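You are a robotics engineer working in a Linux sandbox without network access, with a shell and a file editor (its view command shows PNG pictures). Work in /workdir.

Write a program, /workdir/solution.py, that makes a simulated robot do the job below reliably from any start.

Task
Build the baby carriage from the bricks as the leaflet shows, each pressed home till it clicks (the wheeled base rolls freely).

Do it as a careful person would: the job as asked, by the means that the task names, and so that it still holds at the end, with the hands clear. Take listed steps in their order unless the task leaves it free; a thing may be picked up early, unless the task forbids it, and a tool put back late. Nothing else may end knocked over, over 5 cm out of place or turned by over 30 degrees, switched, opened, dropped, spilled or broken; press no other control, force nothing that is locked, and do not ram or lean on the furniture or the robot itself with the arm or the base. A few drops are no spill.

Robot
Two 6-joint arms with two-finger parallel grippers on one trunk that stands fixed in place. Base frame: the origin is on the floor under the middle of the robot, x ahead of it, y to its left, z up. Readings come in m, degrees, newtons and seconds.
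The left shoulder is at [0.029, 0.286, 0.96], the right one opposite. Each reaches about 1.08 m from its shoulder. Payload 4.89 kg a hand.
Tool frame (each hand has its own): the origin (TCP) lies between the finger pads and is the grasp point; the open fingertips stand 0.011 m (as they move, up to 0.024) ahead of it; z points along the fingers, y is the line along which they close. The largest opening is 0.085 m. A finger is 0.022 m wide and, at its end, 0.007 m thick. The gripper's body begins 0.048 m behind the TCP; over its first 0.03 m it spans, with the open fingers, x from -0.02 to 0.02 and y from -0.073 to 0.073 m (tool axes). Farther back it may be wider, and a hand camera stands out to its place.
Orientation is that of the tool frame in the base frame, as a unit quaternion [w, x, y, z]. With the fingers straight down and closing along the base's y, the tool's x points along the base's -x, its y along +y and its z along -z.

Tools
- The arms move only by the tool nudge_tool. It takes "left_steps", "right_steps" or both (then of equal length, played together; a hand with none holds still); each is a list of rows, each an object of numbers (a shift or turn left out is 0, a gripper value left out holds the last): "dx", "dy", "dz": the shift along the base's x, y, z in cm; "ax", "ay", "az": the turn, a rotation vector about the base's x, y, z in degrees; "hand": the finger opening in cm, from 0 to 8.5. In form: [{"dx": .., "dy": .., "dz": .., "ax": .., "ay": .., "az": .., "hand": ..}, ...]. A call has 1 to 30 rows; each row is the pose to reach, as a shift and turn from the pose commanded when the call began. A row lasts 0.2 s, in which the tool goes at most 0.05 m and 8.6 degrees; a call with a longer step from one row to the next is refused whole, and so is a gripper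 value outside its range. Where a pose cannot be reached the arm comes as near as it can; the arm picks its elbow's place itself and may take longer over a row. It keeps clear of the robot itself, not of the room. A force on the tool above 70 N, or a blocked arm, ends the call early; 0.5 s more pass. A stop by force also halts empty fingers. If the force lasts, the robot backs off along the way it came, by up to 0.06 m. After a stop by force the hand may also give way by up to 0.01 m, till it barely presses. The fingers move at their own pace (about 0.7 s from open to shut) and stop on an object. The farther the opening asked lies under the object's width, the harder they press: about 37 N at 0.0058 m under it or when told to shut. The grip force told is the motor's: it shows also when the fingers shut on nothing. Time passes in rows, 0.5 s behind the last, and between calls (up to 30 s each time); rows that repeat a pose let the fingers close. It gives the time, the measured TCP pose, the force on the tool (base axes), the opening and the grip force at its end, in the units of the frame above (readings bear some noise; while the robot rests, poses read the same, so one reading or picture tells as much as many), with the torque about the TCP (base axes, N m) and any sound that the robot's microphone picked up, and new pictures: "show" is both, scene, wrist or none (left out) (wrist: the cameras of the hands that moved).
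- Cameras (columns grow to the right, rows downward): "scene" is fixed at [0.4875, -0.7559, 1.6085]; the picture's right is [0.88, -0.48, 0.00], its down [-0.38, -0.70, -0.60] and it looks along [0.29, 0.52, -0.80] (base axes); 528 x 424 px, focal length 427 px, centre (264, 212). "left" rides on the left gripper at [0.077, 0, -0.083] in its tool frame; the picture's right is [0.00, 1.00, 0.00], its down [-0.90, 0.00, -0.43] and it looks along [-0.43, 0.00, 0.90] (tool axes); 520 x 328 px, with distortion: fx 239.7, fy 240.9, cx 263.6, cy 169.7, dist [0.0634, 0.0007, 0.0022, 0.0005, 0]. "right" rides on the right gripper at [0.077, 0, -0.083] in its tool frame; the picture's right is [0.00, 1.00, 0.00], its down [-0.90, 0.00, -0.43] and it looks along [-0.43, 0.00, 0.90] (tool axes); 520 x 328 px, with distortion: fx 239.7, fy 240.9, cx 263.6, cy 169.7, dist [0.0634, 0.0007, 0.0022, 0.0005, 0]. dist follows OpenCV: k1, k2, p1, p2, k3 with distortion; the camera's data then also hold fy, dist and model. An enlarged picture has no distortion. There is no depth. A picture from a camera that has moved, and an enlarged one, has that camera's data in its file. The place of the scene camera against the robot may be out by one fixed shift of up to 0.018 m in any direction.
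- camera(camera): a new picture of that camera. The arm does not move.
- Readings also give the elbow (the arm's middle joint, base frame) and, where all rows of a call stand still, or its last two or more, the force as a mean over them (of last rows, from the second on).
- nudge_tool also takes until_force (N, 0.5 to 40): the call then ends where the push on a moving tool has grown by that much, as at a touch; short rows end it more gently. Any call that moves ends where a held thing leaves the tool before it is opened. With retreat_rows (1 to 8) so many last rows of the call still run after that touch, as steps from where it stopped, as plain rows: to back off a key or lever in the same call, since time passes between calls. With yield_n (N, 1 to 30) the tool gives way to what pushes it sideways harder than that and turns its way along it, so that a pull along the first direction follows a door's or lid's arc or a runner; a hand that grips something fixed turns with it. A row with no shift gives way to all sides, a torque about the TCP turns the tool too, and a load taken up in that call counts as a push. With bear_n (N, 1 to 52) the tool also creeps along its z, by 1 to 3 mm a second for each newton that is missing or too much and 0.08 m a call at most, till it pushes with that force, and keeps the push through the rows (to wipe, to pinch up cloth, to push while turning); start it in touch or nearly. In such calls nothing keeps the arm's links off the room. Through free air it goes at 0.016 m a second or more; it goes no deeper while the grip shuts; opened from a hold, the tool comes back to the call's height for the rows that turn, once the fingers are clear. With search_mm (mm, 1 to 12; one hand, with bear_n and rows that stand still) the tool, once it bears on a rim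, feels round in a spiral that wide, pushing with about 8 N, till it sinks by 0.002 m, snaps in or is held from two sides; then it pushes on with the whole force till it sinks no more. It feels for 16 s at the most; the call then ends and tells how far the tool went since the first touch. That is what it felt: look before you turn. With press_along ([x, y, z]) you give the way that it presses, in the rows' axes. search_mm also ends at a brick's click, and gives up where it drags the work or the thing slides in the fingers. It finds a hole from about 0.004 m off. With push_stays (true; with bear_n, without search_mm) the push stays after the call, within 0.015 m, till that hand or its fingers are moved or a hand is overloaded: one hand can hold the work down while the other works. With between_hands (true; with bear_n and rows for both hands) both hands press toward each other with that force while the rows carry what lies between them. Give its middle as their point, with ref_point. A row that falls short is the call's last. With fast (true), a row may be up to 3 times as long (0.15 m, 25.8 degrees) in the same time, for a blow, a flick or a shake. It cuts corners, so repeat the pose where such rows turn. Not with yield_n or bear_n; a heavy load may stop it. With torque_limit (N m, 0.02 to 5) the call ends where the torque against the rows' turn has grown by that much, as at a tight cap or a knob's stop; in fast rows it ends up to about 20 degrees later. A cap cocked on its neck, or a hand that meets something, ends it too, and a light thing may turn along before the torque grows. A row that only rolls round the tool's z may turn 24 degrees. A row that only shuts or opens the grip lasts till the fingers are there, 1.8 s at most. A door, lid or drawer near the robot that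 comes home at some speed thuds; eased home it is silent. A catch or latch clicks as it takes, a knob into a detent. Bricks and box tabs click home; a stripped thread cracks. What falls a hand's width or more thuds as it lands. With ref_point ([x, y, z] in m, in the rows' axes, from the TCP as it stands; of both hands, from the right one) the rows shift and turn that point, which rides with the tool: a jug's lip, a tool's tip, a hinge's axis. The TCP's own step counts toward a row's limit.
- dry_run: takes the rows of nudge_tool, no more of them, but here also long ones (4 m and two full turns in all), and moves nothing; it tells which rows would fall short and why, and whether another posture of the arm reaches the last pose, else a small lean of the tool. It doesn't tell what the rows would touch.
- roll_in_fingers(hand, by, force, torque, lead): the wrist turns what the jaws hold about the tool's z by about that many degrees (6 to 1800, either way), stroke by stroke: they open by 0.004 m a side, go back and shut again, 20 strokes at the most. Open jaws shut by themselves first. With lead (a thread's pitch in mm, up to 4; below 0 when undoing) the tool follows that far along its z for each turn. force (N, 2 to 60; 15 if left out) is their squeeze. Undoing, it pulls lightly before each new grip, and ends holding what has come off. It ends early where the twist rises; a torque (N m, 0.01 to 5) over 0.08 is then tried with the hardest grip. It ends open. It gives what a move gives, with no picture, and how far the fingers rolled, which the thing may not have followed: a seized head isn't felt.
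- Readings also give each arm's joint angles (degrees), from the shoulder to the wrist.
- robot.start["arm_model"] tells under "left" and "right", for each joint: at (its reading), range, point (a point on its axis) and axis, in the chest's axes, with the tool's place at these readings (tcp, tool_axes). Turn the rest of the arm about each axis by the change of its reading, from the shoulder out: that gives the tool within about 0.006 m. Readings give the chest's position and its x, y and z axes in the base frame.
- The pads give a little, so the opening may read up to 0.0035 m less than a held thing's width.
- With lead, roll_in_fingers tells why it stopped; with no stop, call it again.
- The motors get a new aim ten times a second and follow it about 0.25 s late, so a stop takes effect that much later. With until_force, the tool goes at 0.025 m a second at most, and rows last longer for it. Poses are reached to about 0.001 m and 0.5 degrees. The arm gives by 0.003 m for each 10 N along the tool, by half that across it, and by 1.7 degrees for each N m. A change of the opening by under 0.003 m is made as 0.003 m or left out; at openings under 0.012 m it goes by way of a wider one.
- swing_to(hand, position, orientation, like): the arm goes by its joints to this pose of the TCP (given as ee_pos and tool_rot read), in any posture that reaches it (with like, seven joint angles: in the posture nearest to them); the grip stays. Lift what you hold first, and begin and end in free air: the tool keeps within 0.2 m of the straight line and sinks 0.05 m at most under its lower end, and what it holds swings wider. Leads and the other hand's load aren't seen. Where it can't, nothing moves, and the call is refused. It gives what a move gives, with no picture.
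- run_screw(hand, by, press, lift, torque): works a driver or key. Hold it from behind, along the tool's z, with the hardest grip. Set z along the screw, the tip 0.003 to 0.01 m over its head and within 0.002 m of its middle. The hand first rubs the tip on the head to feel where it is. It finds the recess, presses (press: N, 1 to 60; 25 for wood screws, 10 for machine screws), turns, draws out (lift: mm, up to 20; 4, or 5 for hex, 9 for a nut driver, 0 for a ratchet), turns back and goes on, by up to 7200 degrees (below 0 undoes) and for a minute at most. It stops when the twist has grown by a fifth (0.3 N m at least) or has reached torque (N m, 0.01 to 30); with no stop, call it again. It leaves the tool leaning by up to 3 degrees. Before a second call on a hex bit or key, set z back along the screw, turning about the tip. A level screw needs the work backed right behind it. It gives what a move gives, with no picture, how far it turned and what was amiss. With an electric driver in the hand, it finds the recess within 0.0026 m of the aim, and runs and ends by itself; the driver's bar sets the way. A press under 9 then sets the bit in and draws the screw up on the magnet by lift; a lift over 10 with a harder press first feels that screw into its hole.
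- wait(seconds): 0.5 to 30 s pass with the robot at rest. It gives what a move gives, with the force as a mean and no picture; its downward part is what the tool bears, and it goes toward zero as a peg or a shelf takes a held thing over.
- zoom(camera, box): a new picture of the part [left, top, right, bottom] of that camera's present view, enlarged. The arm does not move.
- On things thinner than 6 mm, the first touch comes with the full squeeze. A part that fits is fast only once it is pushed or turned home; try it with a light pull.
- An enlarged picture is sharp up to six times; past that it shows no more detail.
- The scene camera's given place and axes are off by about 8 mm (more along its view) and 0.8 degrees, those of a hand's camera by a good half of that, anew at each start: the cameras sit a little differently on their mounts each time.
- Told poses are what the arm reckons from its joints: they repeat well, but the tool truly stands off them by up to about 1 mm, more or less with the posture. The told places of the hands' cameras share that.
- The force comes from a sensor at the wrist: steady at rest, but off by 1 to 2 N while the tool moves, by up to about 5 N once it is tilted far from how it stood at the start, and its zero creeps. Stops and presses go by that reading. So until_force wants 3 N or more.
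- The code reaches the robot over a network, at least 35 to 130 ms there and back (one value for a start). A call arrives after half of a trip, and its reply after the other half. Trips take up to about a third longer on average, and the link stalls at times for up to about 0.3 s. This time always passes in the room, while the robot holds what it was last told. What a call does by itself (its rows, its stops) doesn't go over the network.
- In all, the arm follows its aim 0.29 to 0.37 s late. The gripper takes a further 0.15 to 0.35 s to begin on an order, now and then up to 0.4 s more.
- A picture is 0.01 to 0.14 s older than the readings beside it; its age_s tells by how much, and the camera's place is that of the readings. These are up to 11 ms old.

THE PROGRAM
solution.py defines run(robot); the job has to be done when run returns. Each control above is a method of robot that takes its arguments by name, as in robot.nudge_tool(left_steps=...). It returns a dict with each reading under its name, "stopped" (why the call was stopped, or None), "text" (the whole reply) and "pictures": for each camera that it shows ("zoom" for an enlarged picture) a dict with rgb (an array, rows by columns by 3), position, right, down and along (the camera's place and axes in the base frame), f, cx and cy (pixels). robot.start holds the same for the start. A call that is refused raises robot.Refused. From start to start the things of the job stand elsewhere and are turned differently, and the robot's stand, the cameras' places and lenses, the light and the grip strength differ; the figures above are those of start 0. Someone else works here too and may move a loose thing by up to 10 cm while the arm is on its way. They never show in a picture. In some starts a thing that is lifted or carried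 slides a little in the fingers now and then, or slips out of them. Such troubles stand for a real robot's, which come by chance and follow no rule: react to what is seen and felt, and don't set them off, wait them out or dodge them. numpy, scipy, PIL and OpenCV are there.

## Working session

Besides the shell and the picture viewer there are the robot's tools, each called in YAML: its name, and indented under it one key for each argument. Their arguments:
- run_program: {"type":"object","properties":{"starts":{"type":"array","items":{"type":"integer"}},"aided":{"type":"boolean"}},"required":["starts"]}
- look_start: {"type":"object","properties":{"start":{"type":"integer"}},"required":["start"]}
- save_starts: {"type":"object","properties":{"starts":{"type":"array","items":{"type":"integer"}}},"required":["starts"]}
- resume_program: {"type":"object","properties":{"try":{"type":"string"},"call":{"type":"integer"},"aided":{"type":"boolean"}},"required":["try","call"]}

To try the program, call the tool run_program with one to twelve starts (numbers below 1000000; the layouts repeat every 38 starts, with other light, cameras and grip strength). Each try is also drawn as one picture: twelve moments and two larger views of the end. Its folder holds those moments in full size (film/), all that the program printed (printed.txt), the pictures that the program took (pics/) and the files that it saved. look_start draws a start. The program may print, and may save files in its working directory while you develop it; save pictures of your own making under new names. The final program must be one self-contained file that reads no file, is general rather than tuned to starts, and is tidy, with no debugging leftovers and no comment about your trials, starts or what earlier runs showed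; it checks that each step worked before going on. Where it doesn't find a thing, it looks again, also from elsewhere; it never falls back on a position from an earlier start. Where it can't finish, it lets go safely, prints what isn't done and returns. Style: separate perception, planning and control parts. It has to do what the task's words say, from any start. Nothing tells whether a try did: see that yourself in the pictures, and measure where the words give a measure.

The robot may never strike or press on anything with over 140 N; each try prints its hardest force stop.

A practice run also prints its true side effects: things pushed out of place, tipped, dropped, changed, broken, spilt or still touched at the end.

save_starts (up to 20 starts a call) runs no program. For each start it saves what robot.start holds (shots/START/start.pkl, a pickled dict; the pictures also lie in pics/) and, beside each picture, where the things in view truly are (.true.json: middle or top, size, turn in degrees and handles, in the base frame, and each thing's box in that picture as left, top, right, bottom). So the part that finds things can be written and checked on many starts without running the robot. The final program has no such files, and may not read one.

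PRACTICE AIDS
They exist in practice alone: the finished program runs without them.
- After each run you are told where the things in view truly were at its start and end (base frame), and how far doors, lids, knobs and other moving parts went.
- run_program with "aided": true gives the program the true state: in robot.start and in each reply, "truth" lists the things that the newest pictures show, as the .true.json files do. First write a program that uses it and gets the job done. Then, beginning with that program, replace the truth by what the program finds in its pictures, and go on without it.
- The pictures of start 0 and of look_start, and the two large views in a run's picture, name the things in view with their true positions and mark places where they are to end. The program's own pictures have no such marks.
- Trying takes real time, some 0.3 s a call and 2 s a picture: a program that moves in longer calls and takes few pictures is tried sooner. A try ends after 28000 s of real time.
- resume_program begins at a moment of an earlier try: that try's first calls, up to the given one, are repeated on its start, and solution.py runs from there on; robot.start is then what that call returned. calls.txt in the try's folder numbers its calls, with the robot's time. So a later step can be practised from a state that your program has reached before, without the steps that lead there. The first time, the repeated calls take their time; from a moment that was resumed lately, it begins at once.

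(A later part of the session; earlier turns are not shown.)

```bash
cd /workdir; cat src/h_job.py
```

```text
# =============================================================================
# Control: the job
# =============================================================================

PARKED = (0.62, 0.5, 1.0)
SURVEY_ROWS = ((0.67, 0), (0.81, 0), (0.88, 15))
SURVEY_BOXES = ((0, 0, 325, 205), (195, 0, 520, 205))
WORK_BOX = (80, 52, 440, 279)
TOUCH_FORCE = 4.0
HARD_PRESS = 40.0
SURVEY_SHIFTS = (0.0, -0.1, 0.1)
ATTEMPTS = 10


def all_of(views):
    """The views of a survey in one list."""
    return [view for side in SIDES for view in views[side]]


class Builder:
    def __init__(self, robot):
        self.arms = {side: Arm(robot, side) for side in SIDES}
        self.scene = Scene()
        self.working = None  # the arm that is at work
        self.held = None  # the part in its hand, posed in the tool frame
        self.origin = None  # where that part came from
        self.focus = None  # the place on the table that the work last dealt with

    # --- moving about ---------------------------------------------------------

    def use(self, side):
        """The arm of this side, once the other is out of its way."""
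        if self.working and self.working.side != side:
            self.park()
        self.working = self.arms[side]
        return self.working

    def park(self):
        self.travel(tool_pose(np.multiply(PARKED, (1, SIDES[self.working.side], 1))))
        self.working = None

    def travel(self, goal, opening=None):
        arm = self.working
        load = self.held.boxes if self.held else []
        waypoints = route(arm.side, arm.aim, goal, max(arm.opening, opening or 0), load, self.scene)
        if waypoints is None:
            raise Trouble("no clear way for the arm")
        if not arm.follow(waypoints, opening):
            self.focus = (arm.pose[:3, 3] + 0.06 * (waypoints[0] - arm.pose)[:3, 3]
                          / max(flat_distance(waypoints[0], arm.pose), 0.06))
            self.check_grip()
            raise Trouble(arm.stopped)

    # --- getting to know the scene --------------------------------------------

    def survey(self, shift=0.0):
        """Pictures of the whole table, by side."""
        views = {}
        for side in SIDES:
            arm, views[side] = self.use(side), []
            for x, tilt in SURVEY_ROWS:
                self.travel(tool_pose((x - abs(shift) / 3, SIDES[side] * (0.33 + shift), 1.05), 0, tilt), FULL_OPENING)
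                views[side] += [arm.zoom(box) for box in SURVEY_BOXES]
        return views

    def calibrate(self, side, views):
        """Finds how the hand's camera sits from one brick seen from many sides; returns the sightings."""
        arm, scene = self.use(side), self.scene
        marks = best_readings([part for view in views[:4] for part in sight_parts(
            view, (BLUE, YELLOW, GREEN_4, RED), scene.table, scene.screens(), height_known=False)])
        marks.sort(key=lambda part: -min(spare_reach(side, tool_pose(part.centre)), 0.12) - part.evidence / 4000)
        for mark in marks[:3]:
            sightings = []
            for pose in calibration_poses(side, mark):
                self.travel(pose)
                view = arm.look(mark.boxes[0].grown(25 * MM).corners())
                part = same_part(mark, sight_parts(view, [mark.kind], mark.pose[2, 3], height_known=False), 25 * MM)
                if part:
                    sightings.append((view, part.pose))
            while len(sightings) >= 5:
                mount, pose, misfits = solve_mount(mark.kind, sightings)
                if misfits.max() < 2 * MM:
                    arm.mount, scene.table = mount, pose[2, 3]
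                    return mark.kind, sightings
                del sightings[misfits.argmax()]
        raise Trouble("the camera could not be checked")

    def feel_table(self, side):
        arm = self.use(side)
        spot = touch_spot(side, self.scene)
        if spot is None:
            return None
        self.travel(backed_off(spot, fingertip(0) + 40 * MM), 20 * MM)
        arm.follow([backed_off(spot, fingertip(0) + 10 * MM)], until_force=TOUCH_FORCE)
        touched = arm.sink(20 * MM, TOUCH_FORCE)
        height = arm.pose[2, 3] - fingertip(arm.opening)
        arm.rise(40 * MM)
        return height if touched and abs(height - self.scene.table) < 8 * MM else None

    def map_scene(self, views):
        """Notes the parts that a survey shows."""
        scene = self.scene
        if not scene.built:
            bases = best_readings([part for view in views
                                   for part in sight_parts(view, [BASE], scene.table, scene.leaflet_screens())])
            scene.base = bases[0].pose if bases else None
        wanted = [slot.kind for slot in scene.still_to_build()]
        readings = best_readings([part for view in views for part in sight_loose(view, scene)]
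                                 + [Part(part.kind, part.pose) for part in scene.loose])
        scene.loose = [part for kind in dict.fromkeys(wanted)
                       for part in [part for part in readings if part.kind is kind][:wanted.count(kind)]]

    def get_ready(self):
        """Finds the leaflet and the parts, checks the cameras and feels how high the table is."""
        scene = self.scene
        views = self.survey()
        far_views = [view for side in SIDES for view in views[side][-2:]]
        scene.leaflet = find_leaflet(far_views, scene.table)
        sightings = {side: self.calibrate(side, views[side]) for side in reversed(SIDES)}
        for side in SIDES:
            for view in views[side]:
                view.mount = self.arms[side].mount
        self.map_scene(all_of(views))
        if len(scene.loose) < len(LEAFLET_STEPS) / 2:
            raise Trouble("too few parts are to be seen")
        scene.mark_ground()
        heights = []
        for side in SIDES:
            height = self.feel_table(side)
            if height is not None:
                self.arms[side].mount = solve_mount(*sightings[side], height)[0]
                heights.append(height)
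        scene.set_table(float(np.mean(heights)) if heights else scene.table)
        scene.leaflet = find_leaflet(far_views, scene.table)
        self.take_stock(all_of(views))

    def look_around(self, point):
        """Looks down on a point of the table from well above, notes what stands about it and returns the view."""
        scene, point = self.scene, np.r_[point[:2], self.scene.table]
        if not (self.held or self.working and reaches(self.working.side, overview_pose(self.working.side, point))):
            self.use(nearer_side(point))
        arm = self.working
        self.travel(overview_pose(arm.side, point), None if self.held else FULL_OPENING)
        view = arm.look(point + np.array(level_shifts(0.13, 0.13)))
        held = [box.grown(5 * MM).moved(arm.pose) for box in (self.held.boxes if self.held else [])]
        if scene.base is not None and view.inside(view.project(scene.base[:3, 3]), 30):
            base = search_carriage(view, scene.built, scene.base, [box.planes() for box in held])
            if base is not None:
                scene.note(Part(BASE, base))
        update_loose(view, scene, [box.corners() for box in held])
        return view

    def find_stray(self, kind, views):
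        """Looks from all round at the patches in these views that may be a missing part; returns it, or None."""
        scene, reach = self.scene, kind.length / 2 + 35 * MM
        for spot in stray_spots(views, kind, scene)[:3]:
            arm, close_views = self.use(nearer_side(spot)), []
            for pose in poses_round(arm.side, spot, scene):
                self.travel(pose, FULL_OPENING)
                close_views.append(arm.look(spot + np.array(level_shifts(reach, reach))))
            part = len(close_views) > 1 and StrayFit(close_views, kind, scene).find(spot)
            if part and part.evidence > LEAST_STRAY_SCORE:
                return part
        return None

    def take_stock(self, views=()):
        """Looks from one place after another till every part is found, and stands up those that have fallen."""
        scene, shifts = self.scene, list(SURVEY_SHIFTS)
        for _ in range(12):
            scene.strays = []
            if not scene.missing():
                return
            print("looking for:", ", ".join(kind.name for kind in scene.missing()))
            stray = next(filter(None, (self.find_stray(kind, views) for kind in scene.missing())), None)
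            if stray and stands(stray.pose, scene.table):
                scene.note(stray)
            elif stray:
                self.stand_up(stray)
                views = [self.look_around(self.focus)]
            elif shifts:
                views = all_of(self.survey(shifts.pop(0)))
                self.map_scene(views)
            else:
                return

    # --- handling parts -------------------------------------------------------

    def look_closely(self, grip):
        """Looks at the part from above the grip and returns the grip, corrected."""
        arm, scene, part = self.use(grip.side), self.scene, grip.part
        pose = inspection_pose(grip, scene)
        if pose is None:
            raise Trouble(f"no clear sight of the {part.kind.name}")
        self.focus = part.centre
        self.travel(pose, FULL_OPENING)
        view = arm.look(part.boxes[0].grown(np.array([35, 45, 0]) * MM).corners())
        if part.kind is BASE:
            seen = same_part(part, best_readings(sight_parts(view, [BASE], scene.table))[:1], 12 * MM)
            scene.base = seen and seen.pose
        update_loose(view, scene)
        if part.kind is not BASE:
            seen = same_part(part, scene.loose, 12 * MM)
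        if seen is None or seen is part:
            raise Trouble(f"the {part.kind.name} is not where it was")
        grip = fitted_grip(grip.side, seen, grip.hold, grip.width, scene.obstacles(without=seen), room=0.5 * MM)
        if grip is None:
            raise Trouble(f"no room to take the {part.kind.name}")
        return grip

    def close_on(self, grip):
        """Brings the fingers down beside the part and shuts them on it."""
        arm = self.use(grip.side)
        self.focus = grip.part.centre
        arm.set_fingers(grip.opening)
        self.travel(grip.above(35 * MM))
        arrived = arm.follow([grip.tool], until_force=TOUCH_FORCE + 2)
        if arrived:
            arm.set_fingers(0)
        if not (arrived and -3.5 * MM < arm.opening - grip.width < 2 * MM):
            arm.set_fingers(grip.opening)
            arm.follow([grip.above(40 * MM)])
            raise Trouble(f"the fingers did not close on the {grip.part.kind.name}")

    def take(self, grip):
        try:
            self.close_on(grip)
        finally:
            self.scene.forget(grip.part)
        arm = self.working
        self.held, self.origin = Part(grip.part.kind, inverse(arm.pose) @ grip.part.pose), grip.part.pose
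        self.held.pose[1, 3] -= self.held.boxes[0].pose[1, 3]
        arm.rise(40 * MM)
        self.check_grip()

    def check_grip(self):
        """Notices when the held part has slipped out."""
        if self.held and self.working.opening < 3 * MM:
            kind, self.held = self.held.kind, None
            raise Trouble(f"the {kind.name} slipped out of the fingers")

    def check_held(self, view):
        pose = find_held(view, self.held.kind, view.tool @ self.held.pose, self.scene.carriage_solids())
        if pose is None:
            raise Trouble(f"the {self.held.kind.name} is not in the fingers as it should be")
        self.held.pose = inverse(view.tool) @ pose

    def let_go(self):
        arm = self.working
        arm.set_fingers(min(arm.opening + 10 * MM, FULL_OPENING))
        self.held = None
        arm.rise(35 * MM)

    def put_down(self, goal):
        """Sets the held part down on the table; tells whether the place was free."""
        arm, kind = self.working, self.held.kind
        self.travel(shifted(goal @ inverse(self.held.pose), (0, 0, 35 * MM)))
        if lean_of(goal) < 3:
            with contextlib.suppress(Trouble):
                self.check_held(arm.zoom(WORK_BOX))
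        self.focus, tool = goal[:3, 3], goal @ inverse(self.held.pose)
        in_free_air = arm.follow([shifted(tool, (0, 0, 4 * MM))], until_force=TOUCH_FORCE + 2)
        self.check_grip()
        if in_free_air:
            arm.sink(16 * MM, TOUCH_FORCE)
        elif arm.pose[2, 3] > tool[2, 3] + 6 * MM:
            arm.rise(30 * MM)
            return False
        self.let_go()
        if lean_of(goal) < 3:
            self.scene.note(Part(kind, goal))
        return True

    def free_hand(self):
        """Sets down whatever the working hand still holds, if possible where it came from."""
        arm, scene = self.working, self.scene
        if not self.held:
            return
        part = Part(self.held.kind, arm.pose @ self.held.pose)
        grip = Grip(arm.side, part, inverse(self.held.pose), arm.opening, arm.opening)
        for goal in itertools.islice(resting_places(grip, self.origin, scene), 4):
            if self.put_down(goal):
                return
        raise Trouble(f"no place to set down the {part.kind.name}")

    def move(self, part, goals):
        """Carries an upright part to the first of these poses that it can be brought to."""
        plan = plan_move(part, goals, self.scene)
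        if plan is None:
            self.make_way(part)
            raise Trouble(f"the {part.kind.name} was hard to get at")
        print(f"moving the {part.kind.name}")
        self.take(self.look_closely(plan[0]))
        if not self.put_down(plan[1]):
            self.free_hand()
            self.focus = plan[1][:3, 3]
            raise Trouble(f"something lies where the {part.kind.name} was to go")

    def stand_up(self, part):
        """Takes a part that has fallen and sets it down as nearly upright as one grip allows."""
        scene = self.scene
        scene.strays = [part]
        grip = min(righting_grips(part, scene.obstacles(without=part), scene.table), key=righting_cost, default=None)
        if grip is None:
            self.make_way(part)
        else:
            print(f"standing up the {part.kind.name}")
            self.take(grip)
            self.free_hand()

    def make_way(self, part):
        """Makes a part easy to take: draws it aside with the shut fingers, or else shifts the carriage."""
        scene = self.scene
        plan = plan_drag(part, scene)
        if plan:
            self.drag(part, *plan)
        else:
            self.shift_carriage(lambda base: easy_to_take(
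                part, scene.clutter(part) + carriage_boxes(base, scene.built), scene.table))
            self.focus = part.centre

    def drag(self, part, side, tool, shift):
        print(f"drawing the {part.kind.name} aside")
        arm = self.use(side)
        arm.set_fingers(0)
        self.travel(shifted(tool, (0, 0, 30 * MM)))
        if arm.follow([shifted(tool, (0, 0, 3 * MM))], until_force=TOUCH_FORCE):
            arm.sink(12 * MM, TOUCH_FORCE)
        arm.rise(-1.5 * MM)
        arm.follow([shifted(arm.aim, shift)], stride=5 * MM, until_force=12)
        arm.rise(30 * MM)
        self.scene.forget(part)
        self.focus = part.centre + shift

    def shift_carriage(self, serves):
        """Slides the carriage, barely lifted, to the nearest pose that serves."""
        scene = self.scene
        self.look_around(scene.base[:3, 3])
        plan = plan_shift(scene, serves)
        if plan is None:
            raise Trouble("no way to shift the carriage")
        print("shifting the carriage")
        grip, goal = plan
        self.close_on(grip)
        arm = self.working
        hold = inverse(scene.base) @ arm.pose
        arm.rise(3 * MM)
        arm.follow([shifted(goal @ hold, (0, 0, 3 * MM))], stride=5 * MM, until_force=8)
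        arm.sink(6 * MM, TOUCH_FORCE)
        scene.note(Part(BASE, arm.pose @ inverse(hold)))
        arm.set_fingers(grip.opening)
        arm.rise(35 * MM)
        self.look_around(scene.base[:3, 3])

    def prepare_site(self):
        """Puts the base where an arm can build the whole carriage on it."""
        scene = self.scene
        if scene.base is None:
            raise Trouble("the base is not to be seen")
        site = next(good_sites(scene), None)
        if site is None:
            raise Trouble("no place to build at")
        if site is scene.base:
            return
        for _ in LEAFLET_STEPS:
            for part in in_the_way(site, scene)[:1]:
                self.move(part, free_spots(part, scene, site))
        self.look_around(site[:3, 3])
        if in_the_way(site, scene):
            raise Trouble("something new lies on the building site")
        self.move(Part(BASE, scene.base), [site, site @ level_pose(0, 0, 0, 180)])
        if abs(wrap(yaw_of(scene.base) - yaw_of(site))) > 90:
            scene.base = scene.base @ level_pose(0, 0, 0, 180)

    # --- building -------------------------------------------------------------

    def find_parts(self, kind):
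        """The loose parts of this kind.  If none shows anywhere, the carriage is shifted to see what it hides."""
        scene = self.scene
        if not any(part.kind is kind for part in scene.loose):
            self.take_stock()
        parts = [part for part in scene.loose if part.kind is kind]
        if not parts:
            self.focus = before = scene.base[:3, 3]
            self.shift_carriage(lambda base: abs((base[:3, 3] - before) @ scene.base[:3, 1]) > 0.07)
            raise Trouble(f"the {kind.name} is not to be seen")
        return parts

    def fetch(self, slot):
        """Takes a part for this slot in the hold in which it is pressed home."""
        scene = self.scene
        if not any(can_place(side, scene.base, slot, PLACING_MARGIN / 2) for side in SIDES):
            self.shift_carriage(lambda base: True)
        for _ in range(4):
            parts = self.find_parts(slot.kind)
            sides = [side for side in SIDES if can_place(side, scene.base, slot, PLACING_MARGIN / 2)]
            grips = [grip for part in parts for side in sides
                     for grip in placing_grips(side, part, slot, scene.obstacles(without=part))]
            if grips:
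                self.take(self.look_closely(min(grips, key=grip_cost)))
                return
            self.move(parts[0], free_spots(parts[0], scene, scene.base))
        raise Trouble(f"no way to take the {slot.kind.name}")

    def sight_work(self, slot, slack):
        """From one picture, the held part's pose and the pose that it has in its slot."""
        arm, scene = self.working, self.scene
        view = arm.zoom(WORK_BOX)
        self.check_held(view)
        held = view.tool @ self.held.pose
        base = find_carriage(view, scene.built, scene.base, slack, slot.kind.wireframe.moved(held).solids,
                             may_have_rolled=slack >= PITCH / 2)
        if base is None:
            raise Trouble("the carriage is not where it was")
        scene.note(Part(BASE, base))
        return held, nearest_turn(slot.kind, base @ slot.pose, held)

    def check_hold(self, slot):
        if not holds_well(slot, self.held, self.working.opening):
            raise Trouble(f"the {slot.kind.name} has slid in the fingers")

    def approach(self, slot):
        """Brings the held part to just over its slot, looking at the bare slot on the way."""
        arm, scene = self.working, self.scene
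        aside = 2 * MM * sum(np.sign(slot.column - other.column) for other in scene.built if slot.abuts(other))
        self.travel(approach_pose(arm.side, scene.base, slot))
        self.focus = scene.base[:3, 3]
        held, seat = self.sight_work(slot, PITCH / 2)
        self.check_hold(slot)
        tool = shifted(seat, (0, 0, STUD_HEIGHT + 3 * MM) + aside * scene.base[:3, 0]) @ inverse(self.held.pose)
        if not (arm.follow([shifted(tool, (0, 0, arm.aim[2, 3] - tool[2, 3]))])
                and arm.follow([tool], until_force=TOUCH_FORCE + 1)):
            raise Trouble(f"the {slot.kind.name} met something on its way down")

    def line_up(self, slot):
        """Sets the held part right over its studs, by sight."""
        arm = self.working
        for _ in range(5):
            held, seat = self.sight_work(slot, 4 * MM)
            self.check_hold(slot)
            goal = shifted(seat, (0, 0, STUD_HEIGHT + 1.2 * MM))
            if lined_up(slot.kind, held, goal):
                return
            tool = goal @ inverse(self.held.pose)
            for _ in range(5):
                if not arm.follow([tool], stride=8 * MM):
                    raise Trouble(arm.stopped)
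                if lined_up(slot.kind, arm.pose @ self.held.pose, goal):
                    return
                tool = shifted(tool, (goal - arm.pose @ self.held.pose)[:3, 3] / 2)

    def press(self, force):
        """Presses down with this force and eases off again; tells whether something clicked."""
        arm = self.working
        clicks = arm.clicks
        if not arm.sink(6 * MM + force / ARM_STIFFNESS, force, stride=2 * MM):
            arm.rise(arm.pose[2, 3] - arm.aim[2, 3])
        return arm.clicks > clicks

    def offset_from_seat(self, slot):
        """The held part's pose in the frame of its slot, by sight, or None."""
        try:
            held, seat = self.sight_work(slot, 4 * MM)
        except Trouble:
            return None
        return inverse(seat) @ held

    def press_home(self, slot):
        """Presses the held part into its slot and lets go of it; tells whether it clicked."""
        arm = self.working
        for attempt in range(4):
            self.approach(slot)
            self.line_up(slot)
            clicked = self.press(pressing_force(slot) + 1.5 * attempt)
            if not clicked:
                offset = self.offset_from_seat(slot)
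                if offset is not None and (offset[2, 3] < STUD_HEIGHT - 1 * MM or np.hypot(*offset[:2, 3]) < 0.4 * MM):
                    clicked = self.press(HARD_PRESS)
            if not clicked:
                arm.rise(4 * MM)
                self.check_grip()
                offset = self.offset_from_seat(slot)
                if offset is not None and offset[2, 3] > STUD_HEIGHT + 1 * MM:
                    continue
                arm.sink(8 * MM, TOUCH_FORCE + 4)
            self.let_go()
            return clicked
        raise Trouble(f"the {slot.kind.name} does not go onto its studs")

    def thumb_home(self, slot):
        """Presses on a part that sticks part way in its slot, with the shut fingertips."""
        arm = self.working
        tool = thumb_pose(arm.side, self.scene.base, slot)
        arm.follow([shifted(tool, (0, 0, 25 * MM))])
        arm.set_fingers(0)
        arm.follow([shifted(tool, (0, 0, 5 * MM))], until_force=TOUCH_FORCE)
        clicked = self.press(HARD_PRESS)
        arm.rise(35 * MM)
        return clicked

    def shows_in_place(self, slot):
        """Whether the hand's camera shows the part of this slot on the carriage."""
        arm, scene = self.working, self.scene
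        built = scene.built + [slot]
        view = arm.zoom(WORK_BOX)
        base = find_carriage(view, built, scene.base, 5 * MM)
        if base is None:
            return False
        scene.note(Part(BASE, base))
        return slot_agreement(view, built, slot, base) > LEAST_AGREEMENT

    def make_room(self, slot):
        """Moves away the parts that the carriage is about to grow over."""
        scene = self.scene
        for _ in range(len(overshadowed(scene, slot))):
            for part in overshadowed(scene, slot):
                spots = free_spots(part, scene, scene.base)
                if plan_move(part, spots, scene):
                    self.move(part, spots)
                    break

    def add(self, slot):
        self.make_room(slot)
        self.fetch(slot)
        clicked = self.press_home(slot) or self.thumb_home(slot)
        if not (self.shows_in_place(slot) or clicked):
            raise Trouble(f"the {slot.kind.name} is not in its slot")
        self.scene.built.append(slot)

    # --- the whole job --------------------------------------------------------

    def recover(self, thorough):
        """Empties the hand and finds out anew where things are."""
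        views = []
        if self.held and self.working.opening < 3 * MM:
            self.held = None
        if self.focus is not None and not (self.held and self.held.kind is BASE):
            views = [self.look_around(self.focus)]
        self.free_hand()
        if thorough:
            views = all_of(self.survey())
            self.map_scene(views)
        self.take_stock(views)

    def persist(self, step, *arguments):
        """Does a step; after any trouble it looks again and starts the step anew."""
        for attempt in range(ATTEMPTS):
            try:
                if attempt and self.scene.ground is not None:
                    self.recover(thorough=attempt % 3 == 0)
                step(*arguments)
                return
            except Trouble as trouble:
                print("trouble:", trouble)
        raise Trouble("too many tries")

    def build(self):
        self.persist(self.get_ready)
        self.persist(self.prepare_site)
        for slot in LEAFLET_STEPS:
            self.persist(self.add, slot)

    def stand_clear(self):
        """Sets down what the hand may still hold and takes the arm out of the way."""
        with contextlib.suppress(Trouble):
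            self.free_hand()
        with contextlib.suppress(Trouble):
            if self.held:
                self.working.sink(0.3, TOUCH_FORCE + 2, stride=5 * MM)
                self.let_go()
            if self.working:
                self.park()


def run(robot):
    builder = Builder(robot)
    try:
        builder.build()
    except Trouble as trouble:
        print("giving up:", trouble)
    finally:
        builder.stand_clear()
    left = [f"step {slot.step}: {slot.kind.name}" for slot in builder.scene.still_to_build()]
    print("not done: " + "; ".join(left) if left else "the carriage is built")
```

```bash
cd /workdir; cat src/a_head.py src/b_model.py
```

```text
"""Builds the brick baby carriage of the leaflet with a two-armed robot.

The file has five parts: geometry, the model (parts, leaflet, hand), perception,
planning and control.  Lengths are in metres, angles in degrees, and a pose is a
4 x 4 matrix.  A part's own frame has its origin in the middle of its underside,
x along its length and z up through its studs.
"""
import contextlib
import functools
import itertools
from dataclasses import dataclass

import cv2
import numpy as np
from scipy.optimize import least_squares
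from scipy.spatial import ConvexHull
from scipy.spatial.transform import Rotation

# =============================================================================
# Geometry
# =============================================================================

MM = 0.001


def make_pose(position=(0, 0, 0), turn=(0, 0, 0)):
    """The pose with this position and this rotation vector."""
    pose = np.eye(4)
    pose[:3, :3] = cv2.Rodrigues(np.radians(np.asarray(turn, float)))[0]
    pose[:3, 3] = position
    return pose


def level_pose(x, y, z, yaw=0.0):
    return make_pose((x, y, z), (0, 0, yaw))


def shifted(pose, shift):
    moved = pose.copy()
    moved[:3, 3] += shift
    return moved


def inverse(pose):
    result = np.eye(4)
    result[:3, :3] = pose[:3, :3].T
    result[:3, 3] = -pose[:3, :3].T @ pose[:3, 3]
    return result


def transform(pose, points):
    return np.asarray(points) @ pose[:3, :3].T + pose[:3, 3]


def turn_of(pose):
    return Rotation.from_matrix(pose[:3, :3]).as_rotvec(degrees=True)


def yaw_of(pose):
    return np.degrees(np.arctan2(pose[1, 0], pose[0, 0]))


def lean_of(pose):
    """The angle between the pose's z and the vertical."""
    return np.degrees(np.arccos(np.clip(pose[2, 2], -1, 1)))


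def wrap(angle, period=360.0):
    return (angle + period / 2) % period - period / 2


def heading(yaw):
    return np.array([np.cos(np.radians(yaw)), np.sin(np.radians(yaw)), 0.0])


def unit(vector):
    return vector / np.linalg.norm(vector)


def flat_distance(a, b):
    return float(np.hypot(*(a[:2, 3] - b[:2, 3])))


def span(limit, step):
    """Evenly spaced values from -limit to limit, zero among them."""
    count = int(round(limit / step))
    return np.arange(-count, count + 1) * step


@dataclass(frozen=True)
class Box:
    pose: np.ndarray
    half: np.ndarray

    @staticmethod
    def between(low, high):
        low, high = np.minimum(low, high), np.maximum(low, high)
        return Box(make_pose((low + high) / 2), (high - low) / 2)

    def moved(self, pose):
        return Box(pose @ self.pose, self.half)

    def grown(self, margin):
        return Box(self.pose, self.half + margin)

    def corners(self):
        return transform(self.pose, np.array(list(itertools.product((-1, 1), repeat=3))) * self.half)

    def planes(self):
        """Rows (normal, offset) with normal . point <= offset inside the box."""
        normals = np.vstack([self.pose[:3, :3].T, -self.pose[:3, :3].T])
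        return np.c_[normals, normals @ self.pose[:3, 3] + np.tile(self.half, 2)]


def box_gaps(first, second):
    """For each pair of boxes from the two lists, the widest gap along a separating axis."""
    axes_a = np.array([box.pose[:3, :3].T for box in first])[:, None]
    axes_b = np.array([box.pose[:3, :3].T for box in second])[None]
    axes_a, axes_b = np.broadcast_arrays(axes_a, axes_b)
    crosses = np.cross(axes_a[:, :, :, None], axes_b[:, :, None]).reshape(len(first), len(second), 9, 3)
    crosses /= np.maximum(np.linalg.norm(crosses, axis=-1, keepdims=True), 1e-6)
    axes = np.concatenate([axes_a, axes_b, crosses], axis=2)
    apart = np.array([box.pose[:3, 3] for box in first])[:, None] - [box.pose[:3, 3] for box in second]
    half_a = np.array([box.half for box in first])[:, None, None]
    half_b = np.array([box.half for box in second])[None, :, None]
    gaps = (np.abs(axes @ apart[..., None])[..., 0]
            - (np.abs(axes @ axes_a.swapaxes(-1, -2)) * half_a).sum(-1)
            - (np.abs(axes @ axes_b.swapaxes(-1, -2)) * half_b).sum(-1))
    return np.where(np.linalg.norm(axes, axis=-1) > 0.5, gaps, -np.inf).max(-1)


def clearance(first, second):
    return float(box_gaps(first, second).min()) if first and second else np.inf


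def lowest(boxes):
    return min(box.corners()[:, 2].min() for box in boxes)


def moved_planes(pose, planes):
    normals = planes[:, :3] @ pose[:3, :3].T
    return np.c_[normals, planes[:, 3] + normals @ pose[:3, 3]]


def hidden(points, eye, solids):
    """Which points have one of the convex solids between them and the eye."""
    covered = np.zeros(len(points), bool)
    for planes in solids:
        at_point = points @ planes[:, :3].T - planes[:, 3] + 0.2 * MM
        at_eye = planes[:, :3] @ eye - planes[:, 3] + 0.2 * MM
        crossing = at_point / (at_point - at_eye + 1e-12)
        enter = np.where(at_point > 0, np.where(at_eye > 0, 2.0, crossing), 0.0).max(1)
        leave = np.where((at_point <= 0) & (at_eye > 0), crossing, 1.0).min(1)
        covered |= enter < leave
    return covered


# =============================================================================
# The model: parts, leaflet and hand
# =============================================================================

PITCH = 16 * MM
PLAY = 0.5 * MM
BRICK_HEIGHT = 19.2 * MM
PLATE_HEIGHT = 6.4 * MM
SLOPE_LIP = 7.2 * MM
STUD_HEIGHT = 4.2 * MM
STUD_RADIUS = 4.62 * MM
HOLE_RADIUS = 2.9 * MM
WALL = 3 * MM
TUBE_RADII = (4.6 * MM, 6.6 * MM)
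DECK_HEIGHT = 32 * MM
DECK_THICKNESS = 9.6 * MM
WHEEL_RADIUS = 14.5 * MM
WHEEL_BASE = 131 * MM
WHEEL_SPAN = (34 * MM, 45 * MM)
EDGE_SPACING = 1.5 * MM
WORK_AREA = (0.5, 1.15, 0.85)


@dataclass(frozen=True)
class Wireframe:
    """Points on the edges of a thing, the edges' directions there, and the solids that hide some."""
    points: np.ndarray
    tangents: np.ndarray
    on_stud: np.ndarray
    solids: tuple = ()

    def moved(self, pose):
        return Wireframe(transform(pose, self.points), self.tangents @ pose[:3, :3].T, self.on_stud,
                         tuple(moved_planes(pose, planes) for planes in self.solids))

    def only(self, chosen):
        return Wireframe(self.points[chosen], self.tangents[chosen], self.on_stud[chosen], self.solids)

    @staticmethod
    def joined(frames):
        return Wireframe(np.vstack([frame.points for frame in frames]),
                         np.vstack([frame.tangents for frame in frames]),
                         np.hstack([frame.on_stud for frame in frames]),
                         tuple(planes for frame in frames for planes in frame.solids))

    @staticmethod
    def line(start, end, spacing=EDGE_SPACING):
        start, end = np.asarray(start, float), np.asarray(end, float)
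        length = np.linalg.norm(end - start)
        count = max(2, int(length / spacing))
        share = (np.arange(count)[:, None] + 1) / (count + 1)
        return Wireframe(start + share * (end - start), np.tile((end - start) / length, (count, 1)),
                         np.zeros(count, bool))

    @staticmethod
    def circle(centre, radius, on_stud=False):
        """A level circle."""
        count = 4 * int(np.ceil(np.pi * radius / 2 / EDGE_SPACING))
        angle = 2 * np.pi * np.arange(count) / count
        outward = np.c_[np.cos(angle), np.sin(angle), np.zeros(count)]
        return Wireframe(centre + radius * outward, np.cross((0, 0, 1), outward), np.full(count, on_stud))

    @staticmethod
    def cylinder(foot, radius, height, sides):
        """The top rim and the solid of an upright cylinder."""
        angle = 2 * np.pi * np.arange(sides) / sides
        normals = np.c_[np.cos(angle), np.sin(angle), np.zeros(sides)]
        inner = radius * np.cos(np.pi / sides)
        planes = np.vstack([np.c_[normals, normals @ foot + inner],
                            (0, 0, 1, foot[2] + height), (0, 0, -1, -foot[2])])
        rim = Wireframe.circle(foot + (0, 0, height), radius)
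        return Wireframe(rim.points, rim.tangents, rim.on_stud, (planes,))

    @staticmethod
    def prism(profile, half_width):
        """A solid with this anticlockwise (x, z) profile, drawn out along y."""
        lines, planes = [], [(0, 1, 0, half_width), (0, -1, 0, half_width)]
        for (x0, z0), (x1, z1) in zip(profile, profile[1:] + profile[:1]):
            lines.append(Wireframe.line((x0, -half_width, z0), (x0, half_width, z0)))
            lines += [Wireframe.line((x0, y, z0), (x1, y, z1)) for y in (-half_width, half_width)]
            normal = np.array([z1 - z0, 0, x0 - x1]) / np.hypot(x1 - x0, z1 - z0)
            planes.append((*normal, normal @ (x0, 0, z0)))
        edges = Wireframe.joined(lines)
        return Wireframe(edges.points, edges.tangents, edges.on_stud, (np.array(planes),))

    @staticmethod
    def stud(foot):
        outside = Wireframe.cylinder(foot, STUD_RADIUS, STUD_HEIGHT, 8)
        both = Wireframe.joined([outside, Wireframe.circle(foot + (0, 0, STUD_HEIGHT), HOLE_RADIUS)])
        return Wireframe(both.points, both.tangents, ~both.on_stud, both.solids)


class Kind:
    """A sort of part.  A slope has its studs at the -x end and falls toward +x."""

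    def __init__(self, name, colour, columns, height=BRICK_HEIGHT, form="block"):
        self.name, self.colour, self.height, self.form = name, colour, height, form
        rows = 4 if form == "base" else 2
        self.length, self.width = columns * PITCH - PLAY, rows * PITCH - PLAY
        self.symmetry = 360 if form == "slope" else 90 if columns == rows else 180
        self.tip_height = 16 * MM if form == "base" else 1.2 * MM if height < BRICK_HEIGHT else 6.5 * MM
        self.studs = np.array([((column + 0.5 - columns / 2) * PITCH, (row + 0.5 - rows / 2) * PITCH, height)
                               for column in range(1 if form == "slope" else columns) for row in range(rows)])
        self.body = self._body()
        self.wireframe = Wireframe.joined([self.body] + [Wireframe.stud(foot) for foot in self.studs])
        self.boxes = self._boxes()
        self.corners = self.wireframe.points[ConvexHull(self.wireframe.points).vertices]

    def _body(self):
        end = self.length / 2
        if self.form == "round":
            return Wireframe.joined([Wireframe.cylinder(np.zeros(3), end, self.height, 24),
                                     Wireframe.circle(np.zeros(3), end)])
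        low = self.height - DECK_THICKNESS if self.form == "base" else 0.0
        front = [(end, SLOPE_LIP), (PITCH - end, self.height)] if self.form == "slope" else [(end, self.height)]
        return Wireframe.prism([(-end, low), (end, low), *front, (-end, self.height)], self.width / 2)

    def underside(self):
        """The edges of the hollow under a brick: the inner side of its wall, and its tubes."""
        end, side = self.length / 2 - WALL, self.width / 2 - WALL
        if self.form == "round":
            return Wireframe.circle(np.zeros(3), end)
        corners = [(-end, -side, 0), (end, -side, 0), (end, side, 0), (-end, side, 0)]
        tubes = np.arange(PITCH, self.length, PITCH) - (self.length + PLAY) / 2
        return Wireframe.joined([Wireframe.line(corners[index - 1], corners[index]) for index in range(4)]
                                + [Wireframe.circle(np.array([x, 0, 0]), radius) for x in tubes for radius in TUBE_RADII])

    def _boxes(self):
        end, side = self.length / 2, self.width / 2
        boxes = [Box.between(np.array([-end, -side, 0]), np.array([end, side, self.height + STUD_HEIGHT]))]
        if self.form == "base":
            for x, y in itertools.product((-1, 1), repeat=2):
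                boxes.append(Box.between(np.array([x * WHEEL_BASE / 2 - WHEEL_RADIUS, y * WHEEL_SPAN[0], 0]),
                                         np.array([x * WHEEL_BASE / 2 + WHEEL_RADIUS, y * WHEEL_SPAN[1],
                                                   2 * WHEEL_RADIUS])))
        return boxes

    @property
    def middle(self):
        return np.array([0, 0, self.height / 2])


BASE = Kind("wheeled base", "grey", 10, DECK_HEIGHT, "base")
WHEELS = np.array([(x * WHEEL_BASE / 2, y * WHEEL_SPAN[1], 0) for x in (-1, 1) for y in (-1, 1)])
ORANGE = Kind("orange round brick", "orange", 2, form="round")
RED = Kind("red 2x2 brick", "red", 2)
WHITE = Kind("white 2x6 plate", "white", 6, PLATE_HEIGHT)
BLUE = Kind("blue 2x4 brick", "blue", 4)
SKY = Kind("light blue 2x2 brick", "sky", 2)
YELLOW = Kind("yellow 2x4 brick", "yellow", 4)
PINK = Kind("pink 2x2 plate", "pink", 2, PLATE_HEIGHT)
GREEN_4 = Kind("green 2x4 brick", "green", 4)
GREEN_3 = Kind("green 2x3 brick", "green", 3)
SLOPE_2 = Kind("green 2x2 slope", "green", 2, form="slope")
SLOPE_3 = Kind("green 2x3 slope", "green", 3, form="slope")
BLACK = Kind("black 2x4 brick", "black", 4)


@dataclass(frozen=True)
class Slot:
    """Where the leaflet puts a part: its middle lies `column` studs from the handle's end of the base."""
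    step: int
    kind: Kind
    column: float
    bricks_below: int
    plates_below: int
    yaw: float = 0.0

    @property
    def inward(self):
        """How far toward the carriage's middle the part is pressed, so that the push falls on its support."""
        return 4 * MM if abs(self.column - 5) > 2.2 else 0.0

    def abuts(self, other):
        level = (self.bricks_below, self.plates_below) == (other.bricks_below, other.plates_below)
        return level and abs(self.column - other.column) * PITCH < (self.kind.length + other.kind.length) / 2 + 2 * MM

    @property
    def pose(self):
        height = DECK_HEIGHT + self.bricks_below * BRICK_HEIGHT + self.plates_below * PLATE_HEIGHT
        return level_pose((self.column - 5) * PITCH, 0, height, self.yaw)


LEAFLET_STEPS = (
    Slot(2, ORANGE, 1, 0, 0), Slot(2, RED, 4, 0, 0), Slot(2, RED, 8, 0, 0),
    Slot(3, WHITE, 6, 1, 0),
    Slot(4, BLUE, 4, 1, 1), Slot(4, BLUE, 8, 1, 1),
    Slot(5, YELLOW, 6, 2, 1), Slot(5, SKY, 3, 2, 1), Slot(5, SKY, 9, 2, 1),
    Slot(6, PINK, 5, 3, 1), Slot(6, RED, 3, 3, 1), Slot(6, GREEN_4, 8, 3, 1),
    Slot(7, GREEN_3, 6.5, 4, 1), Slot(7, SLOPE_2, 9, 4, 1), Slot(7, RED, 2, 4, 1),
    Slot(8, SLOPE_3, 7.5, 5, 1), Slot(8, BLACK, 2, 5, 1, yaw=90),
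)


def studs_under(slot):
    """How many studs go into the part of this slot."""
    feet = np.vstack([BASE.studs] + [transform(other.pose, other.kind.studs) for other in LEAFLET_STEPS])
    local = np.abs(transform(inverse(slot.pose), feet))
    return int((local < (slot.kind.length / 2, slot.kind.width / 2, 1 * MM)).all(1).sum())


@functools.cache
def carriage_wireframe(slots):
    """The base with the parts of these slots on it, without the studs that they cover."""
    members = [(BASE, np.eye(4))] + [(slot.kind, slot.pose) for slot in slots]
    bodies = [kind.body.moved(pose) for kind, pose in members]
    feet = np.vstack([transform(pose, kind.studs) for kind, pose in members])
    solids = [planes for body in bodies for planes in body.solids]
    bare = [foot for foot in feet
            if not any((planes[:, :3] @ (foot + (0, 0, 2 * MM)) < planes[:, 3]).all() for planes in solids)]
    return Wireframe.joined(bodies + [Wireframe.stud(foot) for foot in bare])


def carriage_boxes(base, slots):
    return [box.moved(base) for box in BASE.boxes] + [slot.kind.boxes[0].moved(base @ slot.pose) for slot in slots]


# The leaflet is a card on a wedge.  Its frame is at the middle of its foot, with x pointing behind it.
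CARD_WIDTH, CARD_HEIGHT, CARD_MARGIN = 0.42, 0.297, 8.4 * MM
CARD = make_pose((0, 0, 2 * MM), (0, 30, 0))
LEAFLET_BOX = Box.between(np.array([0, -CARD_WIDTH / 2, -0.01]),
                          np.array([0.14, CARD_WIDTH / 2, CARD_HEIGHT])).moved(CARD)
LEAFLET_CORNERS = np.array([(x, y, z) for y in (-CARD_WIDTH / 2, CARD_WIDTH / 2)
                            for x, z in ((0, 0), (0.15, 0), (0.15, 0.26))])


def leaflet_wireframe():
    """The foot and the lower sides of the card and of the frame printed on it."""
    lines = []
    for margin in (0, CARD_MARGIN):
        side = CARD_WIDTH / 2 - margin
        corners = [(0, -side, CARD_HEIGHT / 2), (0, -side, margin), (0, side, margin), (0, side, CARD_HEIGHT / 2)]
        lines += [Wireframe.line(start, end, 8 * MM) for start, end in zip(corners, corners[1:])]
    return Wireframe.joined(lines).moved(CARD)


FULL_OPENING = 85 * MM
CAMERA_PLACE = np.array([0.077, 0.0, -0.083])
CAMERA = make_pose(CAMERA_PLACE, (0, -25.4, 0)) @ make_pose(turn=(0, 0, 90))
CLEAR_SIGHT = np.array([-0.28, 0.0, 0.96])


def fingertip(opening):
    """How far the fingertips stand ahead of the grasp point."""
    return float(np.interp(opening / MM, (20, 32, 45, 55, 70, 85), (24.2, 23.8, 22.1, 19.9, 16.4, 11.1))) * MM


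@functools.lru_cache(64)
def hand_boxes(opening):
    """The hand in the tool frame: the two pads first, then fingers, knuckles, body, camera and wrist."""
    inner, tip = opening / 2 / MM, fingertip(opening) / MM
    pairs = [((-11, inner, tip - 38), (11, inner + 7.5, tip)),
             ((-9, inner + 7, tip - 40), (9, inner + 13.5, tip - 5)),
             ((-15, inner - 2, tip - 58), (15, inner + 35, tip - 37)),
             ((-20, 0, -95), (20, min(76, inner + 49), tip - 58))]
    spans = [((low[0], side * low[1], low[2]), (high[0], side * high[1], high[2]))
             for low, high in pairs for side in (1, -1)]
    spans += [((-56, -42, -150), (40, 42, -82)), ((40, -18, -120), (100, 18, -82)),
              ((-60, -60, -300), (60, 60, -150))]
    return [Box.between(np.array(low) * MM, np.array(high) * MM) for low, high in spans]
```

```bash
cd /workdir; cat src/d_stray.py; cat dev/t33.py; ps aux | grep t33 | head
```

```text
# =============================================================================
# Perception: a part that has fallen and may lie any way up
# =============================================================================

LOOKALIKES = {"sky": ("blue",), "blue": ("sky",), "orange": ("yellow", "red"), "yellow": ("orange",),
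              "red": ("orange", "pink"), "pink": ("red",), "black": ("grey",)}
SIGHT_LINES = Rotation.random(200, random_state=0).apply((0, 0, 1))
QUARTER_TURNS = Rotation.create_group("O")
LEAST_STRAY_SCORE = 0.2


def stray_colour(view, kind, scene):
    """Per pixel: 1 at this kind's colour, -1 at other colours, 0 where a known thing may account for it."""
    colours = (kind.colour, *LOOKALIKES.get(kind.colour, ()))
    known = [corners for part in scene.loose + scene.members() if part.kind.colour in colours
             for corners in ([box.corners() for box in part.boxes] if part.kind is BASE else [part.corners])]
    free = cv2.erode(open_ground(view, known + scene.leaflet_screens()).astype(np.uint8), np.ones((5, 5), np.uint8))
    return np.where(colour_maps(view)[kind.colour] > 0.3, free, -1.0 * open_ground(view)).astype(np.float32)


def stray_spots(views, kind, scene):
    """The points at which the views show a patch of this kind's colour that is not accounted for, likeliest first."""
    spots = []
    for view in views:
        mask = (stray_colour(view, kind, scene) > 0).astype(np.uint8)
        patches = cv2.morphologyEx(mask, cv2.MORPH_OPEN, np.ones((5, 5), np.uint8))
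        _, _, statistics, middles = cv2.connectedComponentsWithStats(patches)
        for area, middle in zip(statistics[1:, cv2.CC_STAT_AREA], middles[1:]):
            ray = np.array([view.on_level(middle, scene.table + height) for height in np.arange(0.01, 0.18, 0.005)])
            point = ray[np.argmin(hidden(ray, view.eye, scene.carriage_solids()))]
            share = area / view.scale_at(point) ** 2 / (kind.length * kind.width)
            if 0.12 < share < 2.5 and WORK_AREA[0] < point[0] < WORK_AREA[1] and abs(point[1]) < WORK_AREA[2]:
                spots.append((abs(np.log(share)), point))
    chosen = []
    for _, point in sorted(spots, key=lambda spot: spot[0]):
        if all(np.linalg.norm(point - other) > 35 * MM for other in chosen):
            chosen.append(point)
    return chosen


def depth_map(view, solids):
    """Per pixel, how far the line of sight goes till it meets one of the convex solids."""
    pixels = np.dstack(np.meshgrid(*(np.arange(0, size, 2) for size in view.size)))
    rays = view.rays(pixels)
    rays /= np.linalg.norm(rays, axis=-1, keepdims=True)
    depth = np.full(rays.shape[:2], 9.0)
    for planes in solids:
        along = rays @ planes[:, :3].T + 1e-12
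        crossing = (planes[:, 3] - planes[:, :3] @ view.eye) / along
        enter, leave = np.where(along < 0, crossing, 0).max(-1), np.where(along > 0, crossing, 9).min(-1)
        depth = np.where(enter < leave, np.minimum(depth, enter), depth)
    return depth.repeat(2, 0).repeat(2, 1)


class StrayFit:
    """Finds the pose of one part from the colours and edges of several views of it."""

    def __init__(self, views, kind, scene):
        self.views, self.kind, self.table = views, kind, scene.table
        solids = tuple(planes for part in scene.members() for planes in part.kind.body.moved(part.pose).solids)
        self.depths = [depth_map(view, solids + view.hand_solids()) for view in views]
        self.colours = [stray_colour(view, kind, scene) for view in views]
        body, studs = kind.wireframe.only(~kind.wireframe.on_stud), kind.wireframe.only(kind.wireframe.on_stud)
        shares = [(body, 130), (studs, 70)] + ([] if kind is BASE else [(kind.underside(), 70)])
        self.frame = Wireframe.joined([edges.only(slice(None, None, 1 + len(edges.points) // most)) for edges, most in shares])
        self.facing = np.array([~hidden(self.frame.points, kind.middle + 0.25 * line, kind.wireframe.solids)
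                                for line in SIGHT_LINES])
        self.random = np.random.default_rng(0)

    def sample(self, points, maps):
        """For each view, its map's values at the points, and which of them are in plain sight."""
        for view, depth, values in zip(self.views, self.depths, maps):
            pixels = view.project(points)
            x, y = np.moveaxis(np.clip(pixels, 0, view.size - 1).astype(int), -1, 0)
            unhidden = np.linalg.norm(points - view.eye, axis=-1) < depth[y, x] + 1 * MM
            yield view, values[y, x], view.inside(pixels) & unhidden

    def centre(self, near):
        """The middle of the space about this point that all views show in the part's colour."""
        steps = span(56 * MM, 4 * MM)
        grid = near + np.array(list(itertools.product(steps, repeat=3)))
        grid = grid[grid[:, 2] > self.table + 3 * MM]
        maps = [cv2.GaussianBlur(colour, (0, 0), 4 * MM * view.scale_at(near))
                for view, colour in zip(self.views, self.colours)]
        votes = sum(values * seen for _, values, seen in self.sample(grid, maps))
        close = np.linalg.norm(grid - grid[votes.argmax()], axis=1) < self.kind.length
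        return grid[close & (votes >= votes.max() - 0.2 * abs(votes.max()))].mean(0)

    def poses(self, turns, centres):
        poses = np.tile(np.eye(4), (len(turns), 1, 1))
        poses[:, :3, :3], poses[:, :3, 3] = turns.as_matrix(), centres - turns.apply(self.kind.middle)
        return poses

    def scores(self, turns, centres, slack):
        if len(turns) > 1000:
            return np.r_[self.scores(turns[:1000], centres[:1000], slack), self.scores(turns[1000:], centres[1000:], slack)]
        poses = self.poses(turns, centres)
        points = self.frame.points @ poses[:, :3, :3].swapaxes(1, 2) + poses[:, None, :3, 3]
        scale = self.views[0].scale_at(centres[0])
        maps = [cv2.dilate(colour, np.ones((2 * int(slack * scale) + 3,) * 2, np.uint8)) for colour in self.colours]
        total = 0
        for view, colour, seen in self.sample(points, maps):
            seen &= self.facing[(turns.inv().apply(view.eye - centres) @ SIGHT_LINES.T).argmax(1)]
            support = edge_support(view, self.frame, poses, slack * scale / 2)
            total += (np.where(colour < 0, -0.7, support - 0.35 + 0.15 * colour) * seen).sum(1)
        sunk = np.maximum(self.table - points[..., 2].min(1), 0)
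        return total / (len(self.views) * len(self.frame.points)) - 10 * sunk

    def climb(self, turns, centres, slacks, keep, tries=40):
        """Improves the best of these poses by smaller and smaller random steps."""
        for slack, count in zip(slacks, keep):
            best = np.argsort(-self.scores(turns, centres, slack))[:count]
            size = np.tile(np.r_[0, self.random.uniform(0.2, 1, tries - 1)], len(best))[:, None] * slack
            steps = self.random.normal(size=(len(size), 6)) * size
            turns = Rotation.from_rotvec(steps[:, :3] / (0.6 * self.kind.width)) * turns[best.repeat(tries)]
            centres = centres[best.repeat(tries)] + steps[:, 3:]
            chosen = self.scores(turns, centres, slack).reshape(-1, tries).argmax(1) + tries * np.arange(len(best))
            turns, centres = turns[chosen], centres[chosen]
        return turns, centres

    def find(self, near):
        """The part near this point, with its score as evidence."""
        resting = Rotation.concatenate([Rotation.from_euler("z", yaw, degrees=True) * QUARTER_TURNS
                                        for yaw in range(0, 90, 6)] * 6)
        turns = Rotation.concatenate([resting, Rotation.random(3000, random_state=1)])
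        centres = self.centre(near) + self.random.normal(size=(len(turns), 3)) * (2 * MM, 2 * MM, 5 * MM)
        turns, centres = self.climb(turns, centres, np.array([4, 3, 3, 2, 2, 1.5]) * MM, (60, 40, 30, 20, 10, 2))
        flipped = Rotation.concatenate([turns[index] * QUARTER_TURNS for index in range(len(turns))])
        turns, centres = self.climb(flipped, centres.repeat(len(QUARTER_TURNS), 0),
                                    np.array([3, 2.5, 2, 1.5, 1.5, 1, 1, 0.7, 0.7]) * MM, (24, 20, 16, 12, 8, 6, 4, 3, 2))
        scores = self.scores(turns, centres, 0.7 * MM)
        return Part(self.kind, self.poses(turns, centres)[scores.argmax()], scores.max())
from util import *
import re
for d in sorted(glob.glob(f'/workdir/runs/{sys.argv[1]}*')):
    R=Run(d.split('/')[-1]); n=0
    for l in open(d+'/log.txt'):
        m=re.search(r'v(\d+) +stray (.*) (\d) at \[(.*?)\] fit \[(.*?)\] lean (\d+) low (\S+) score (\S+)',l)
        if not m: continue
        n+=1
        if n>int(sys.argv[2]): break
        k2=int(m[1])+1; k1=k2-int(m[3]); kind=KINDS[m[2]]; spot=np.array(m[4].split(),float)/1000
        f=StrayFit([R.view(k) for k in range(k1,k2)],kind,R.scene(k1)).find(spot)
        print(d[-2:],k1,kind.name,'old',m[6],m[8],'new %.0f %.2f'%(lean_of(f.pose),f.evidence),'moved %.1f'%np.linalg.norm(f.centre*1000-np.array(m[5].split(),float)),flush=True)
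agent     5511  0.0  0.0   7696  3264 ?        S    21:15   0:00 timeout 500 python3 dev/t33.py 022 7
agent     5587  0.0  0.0   4320  2680 ?        S    21:15   0:00 grep t33
```

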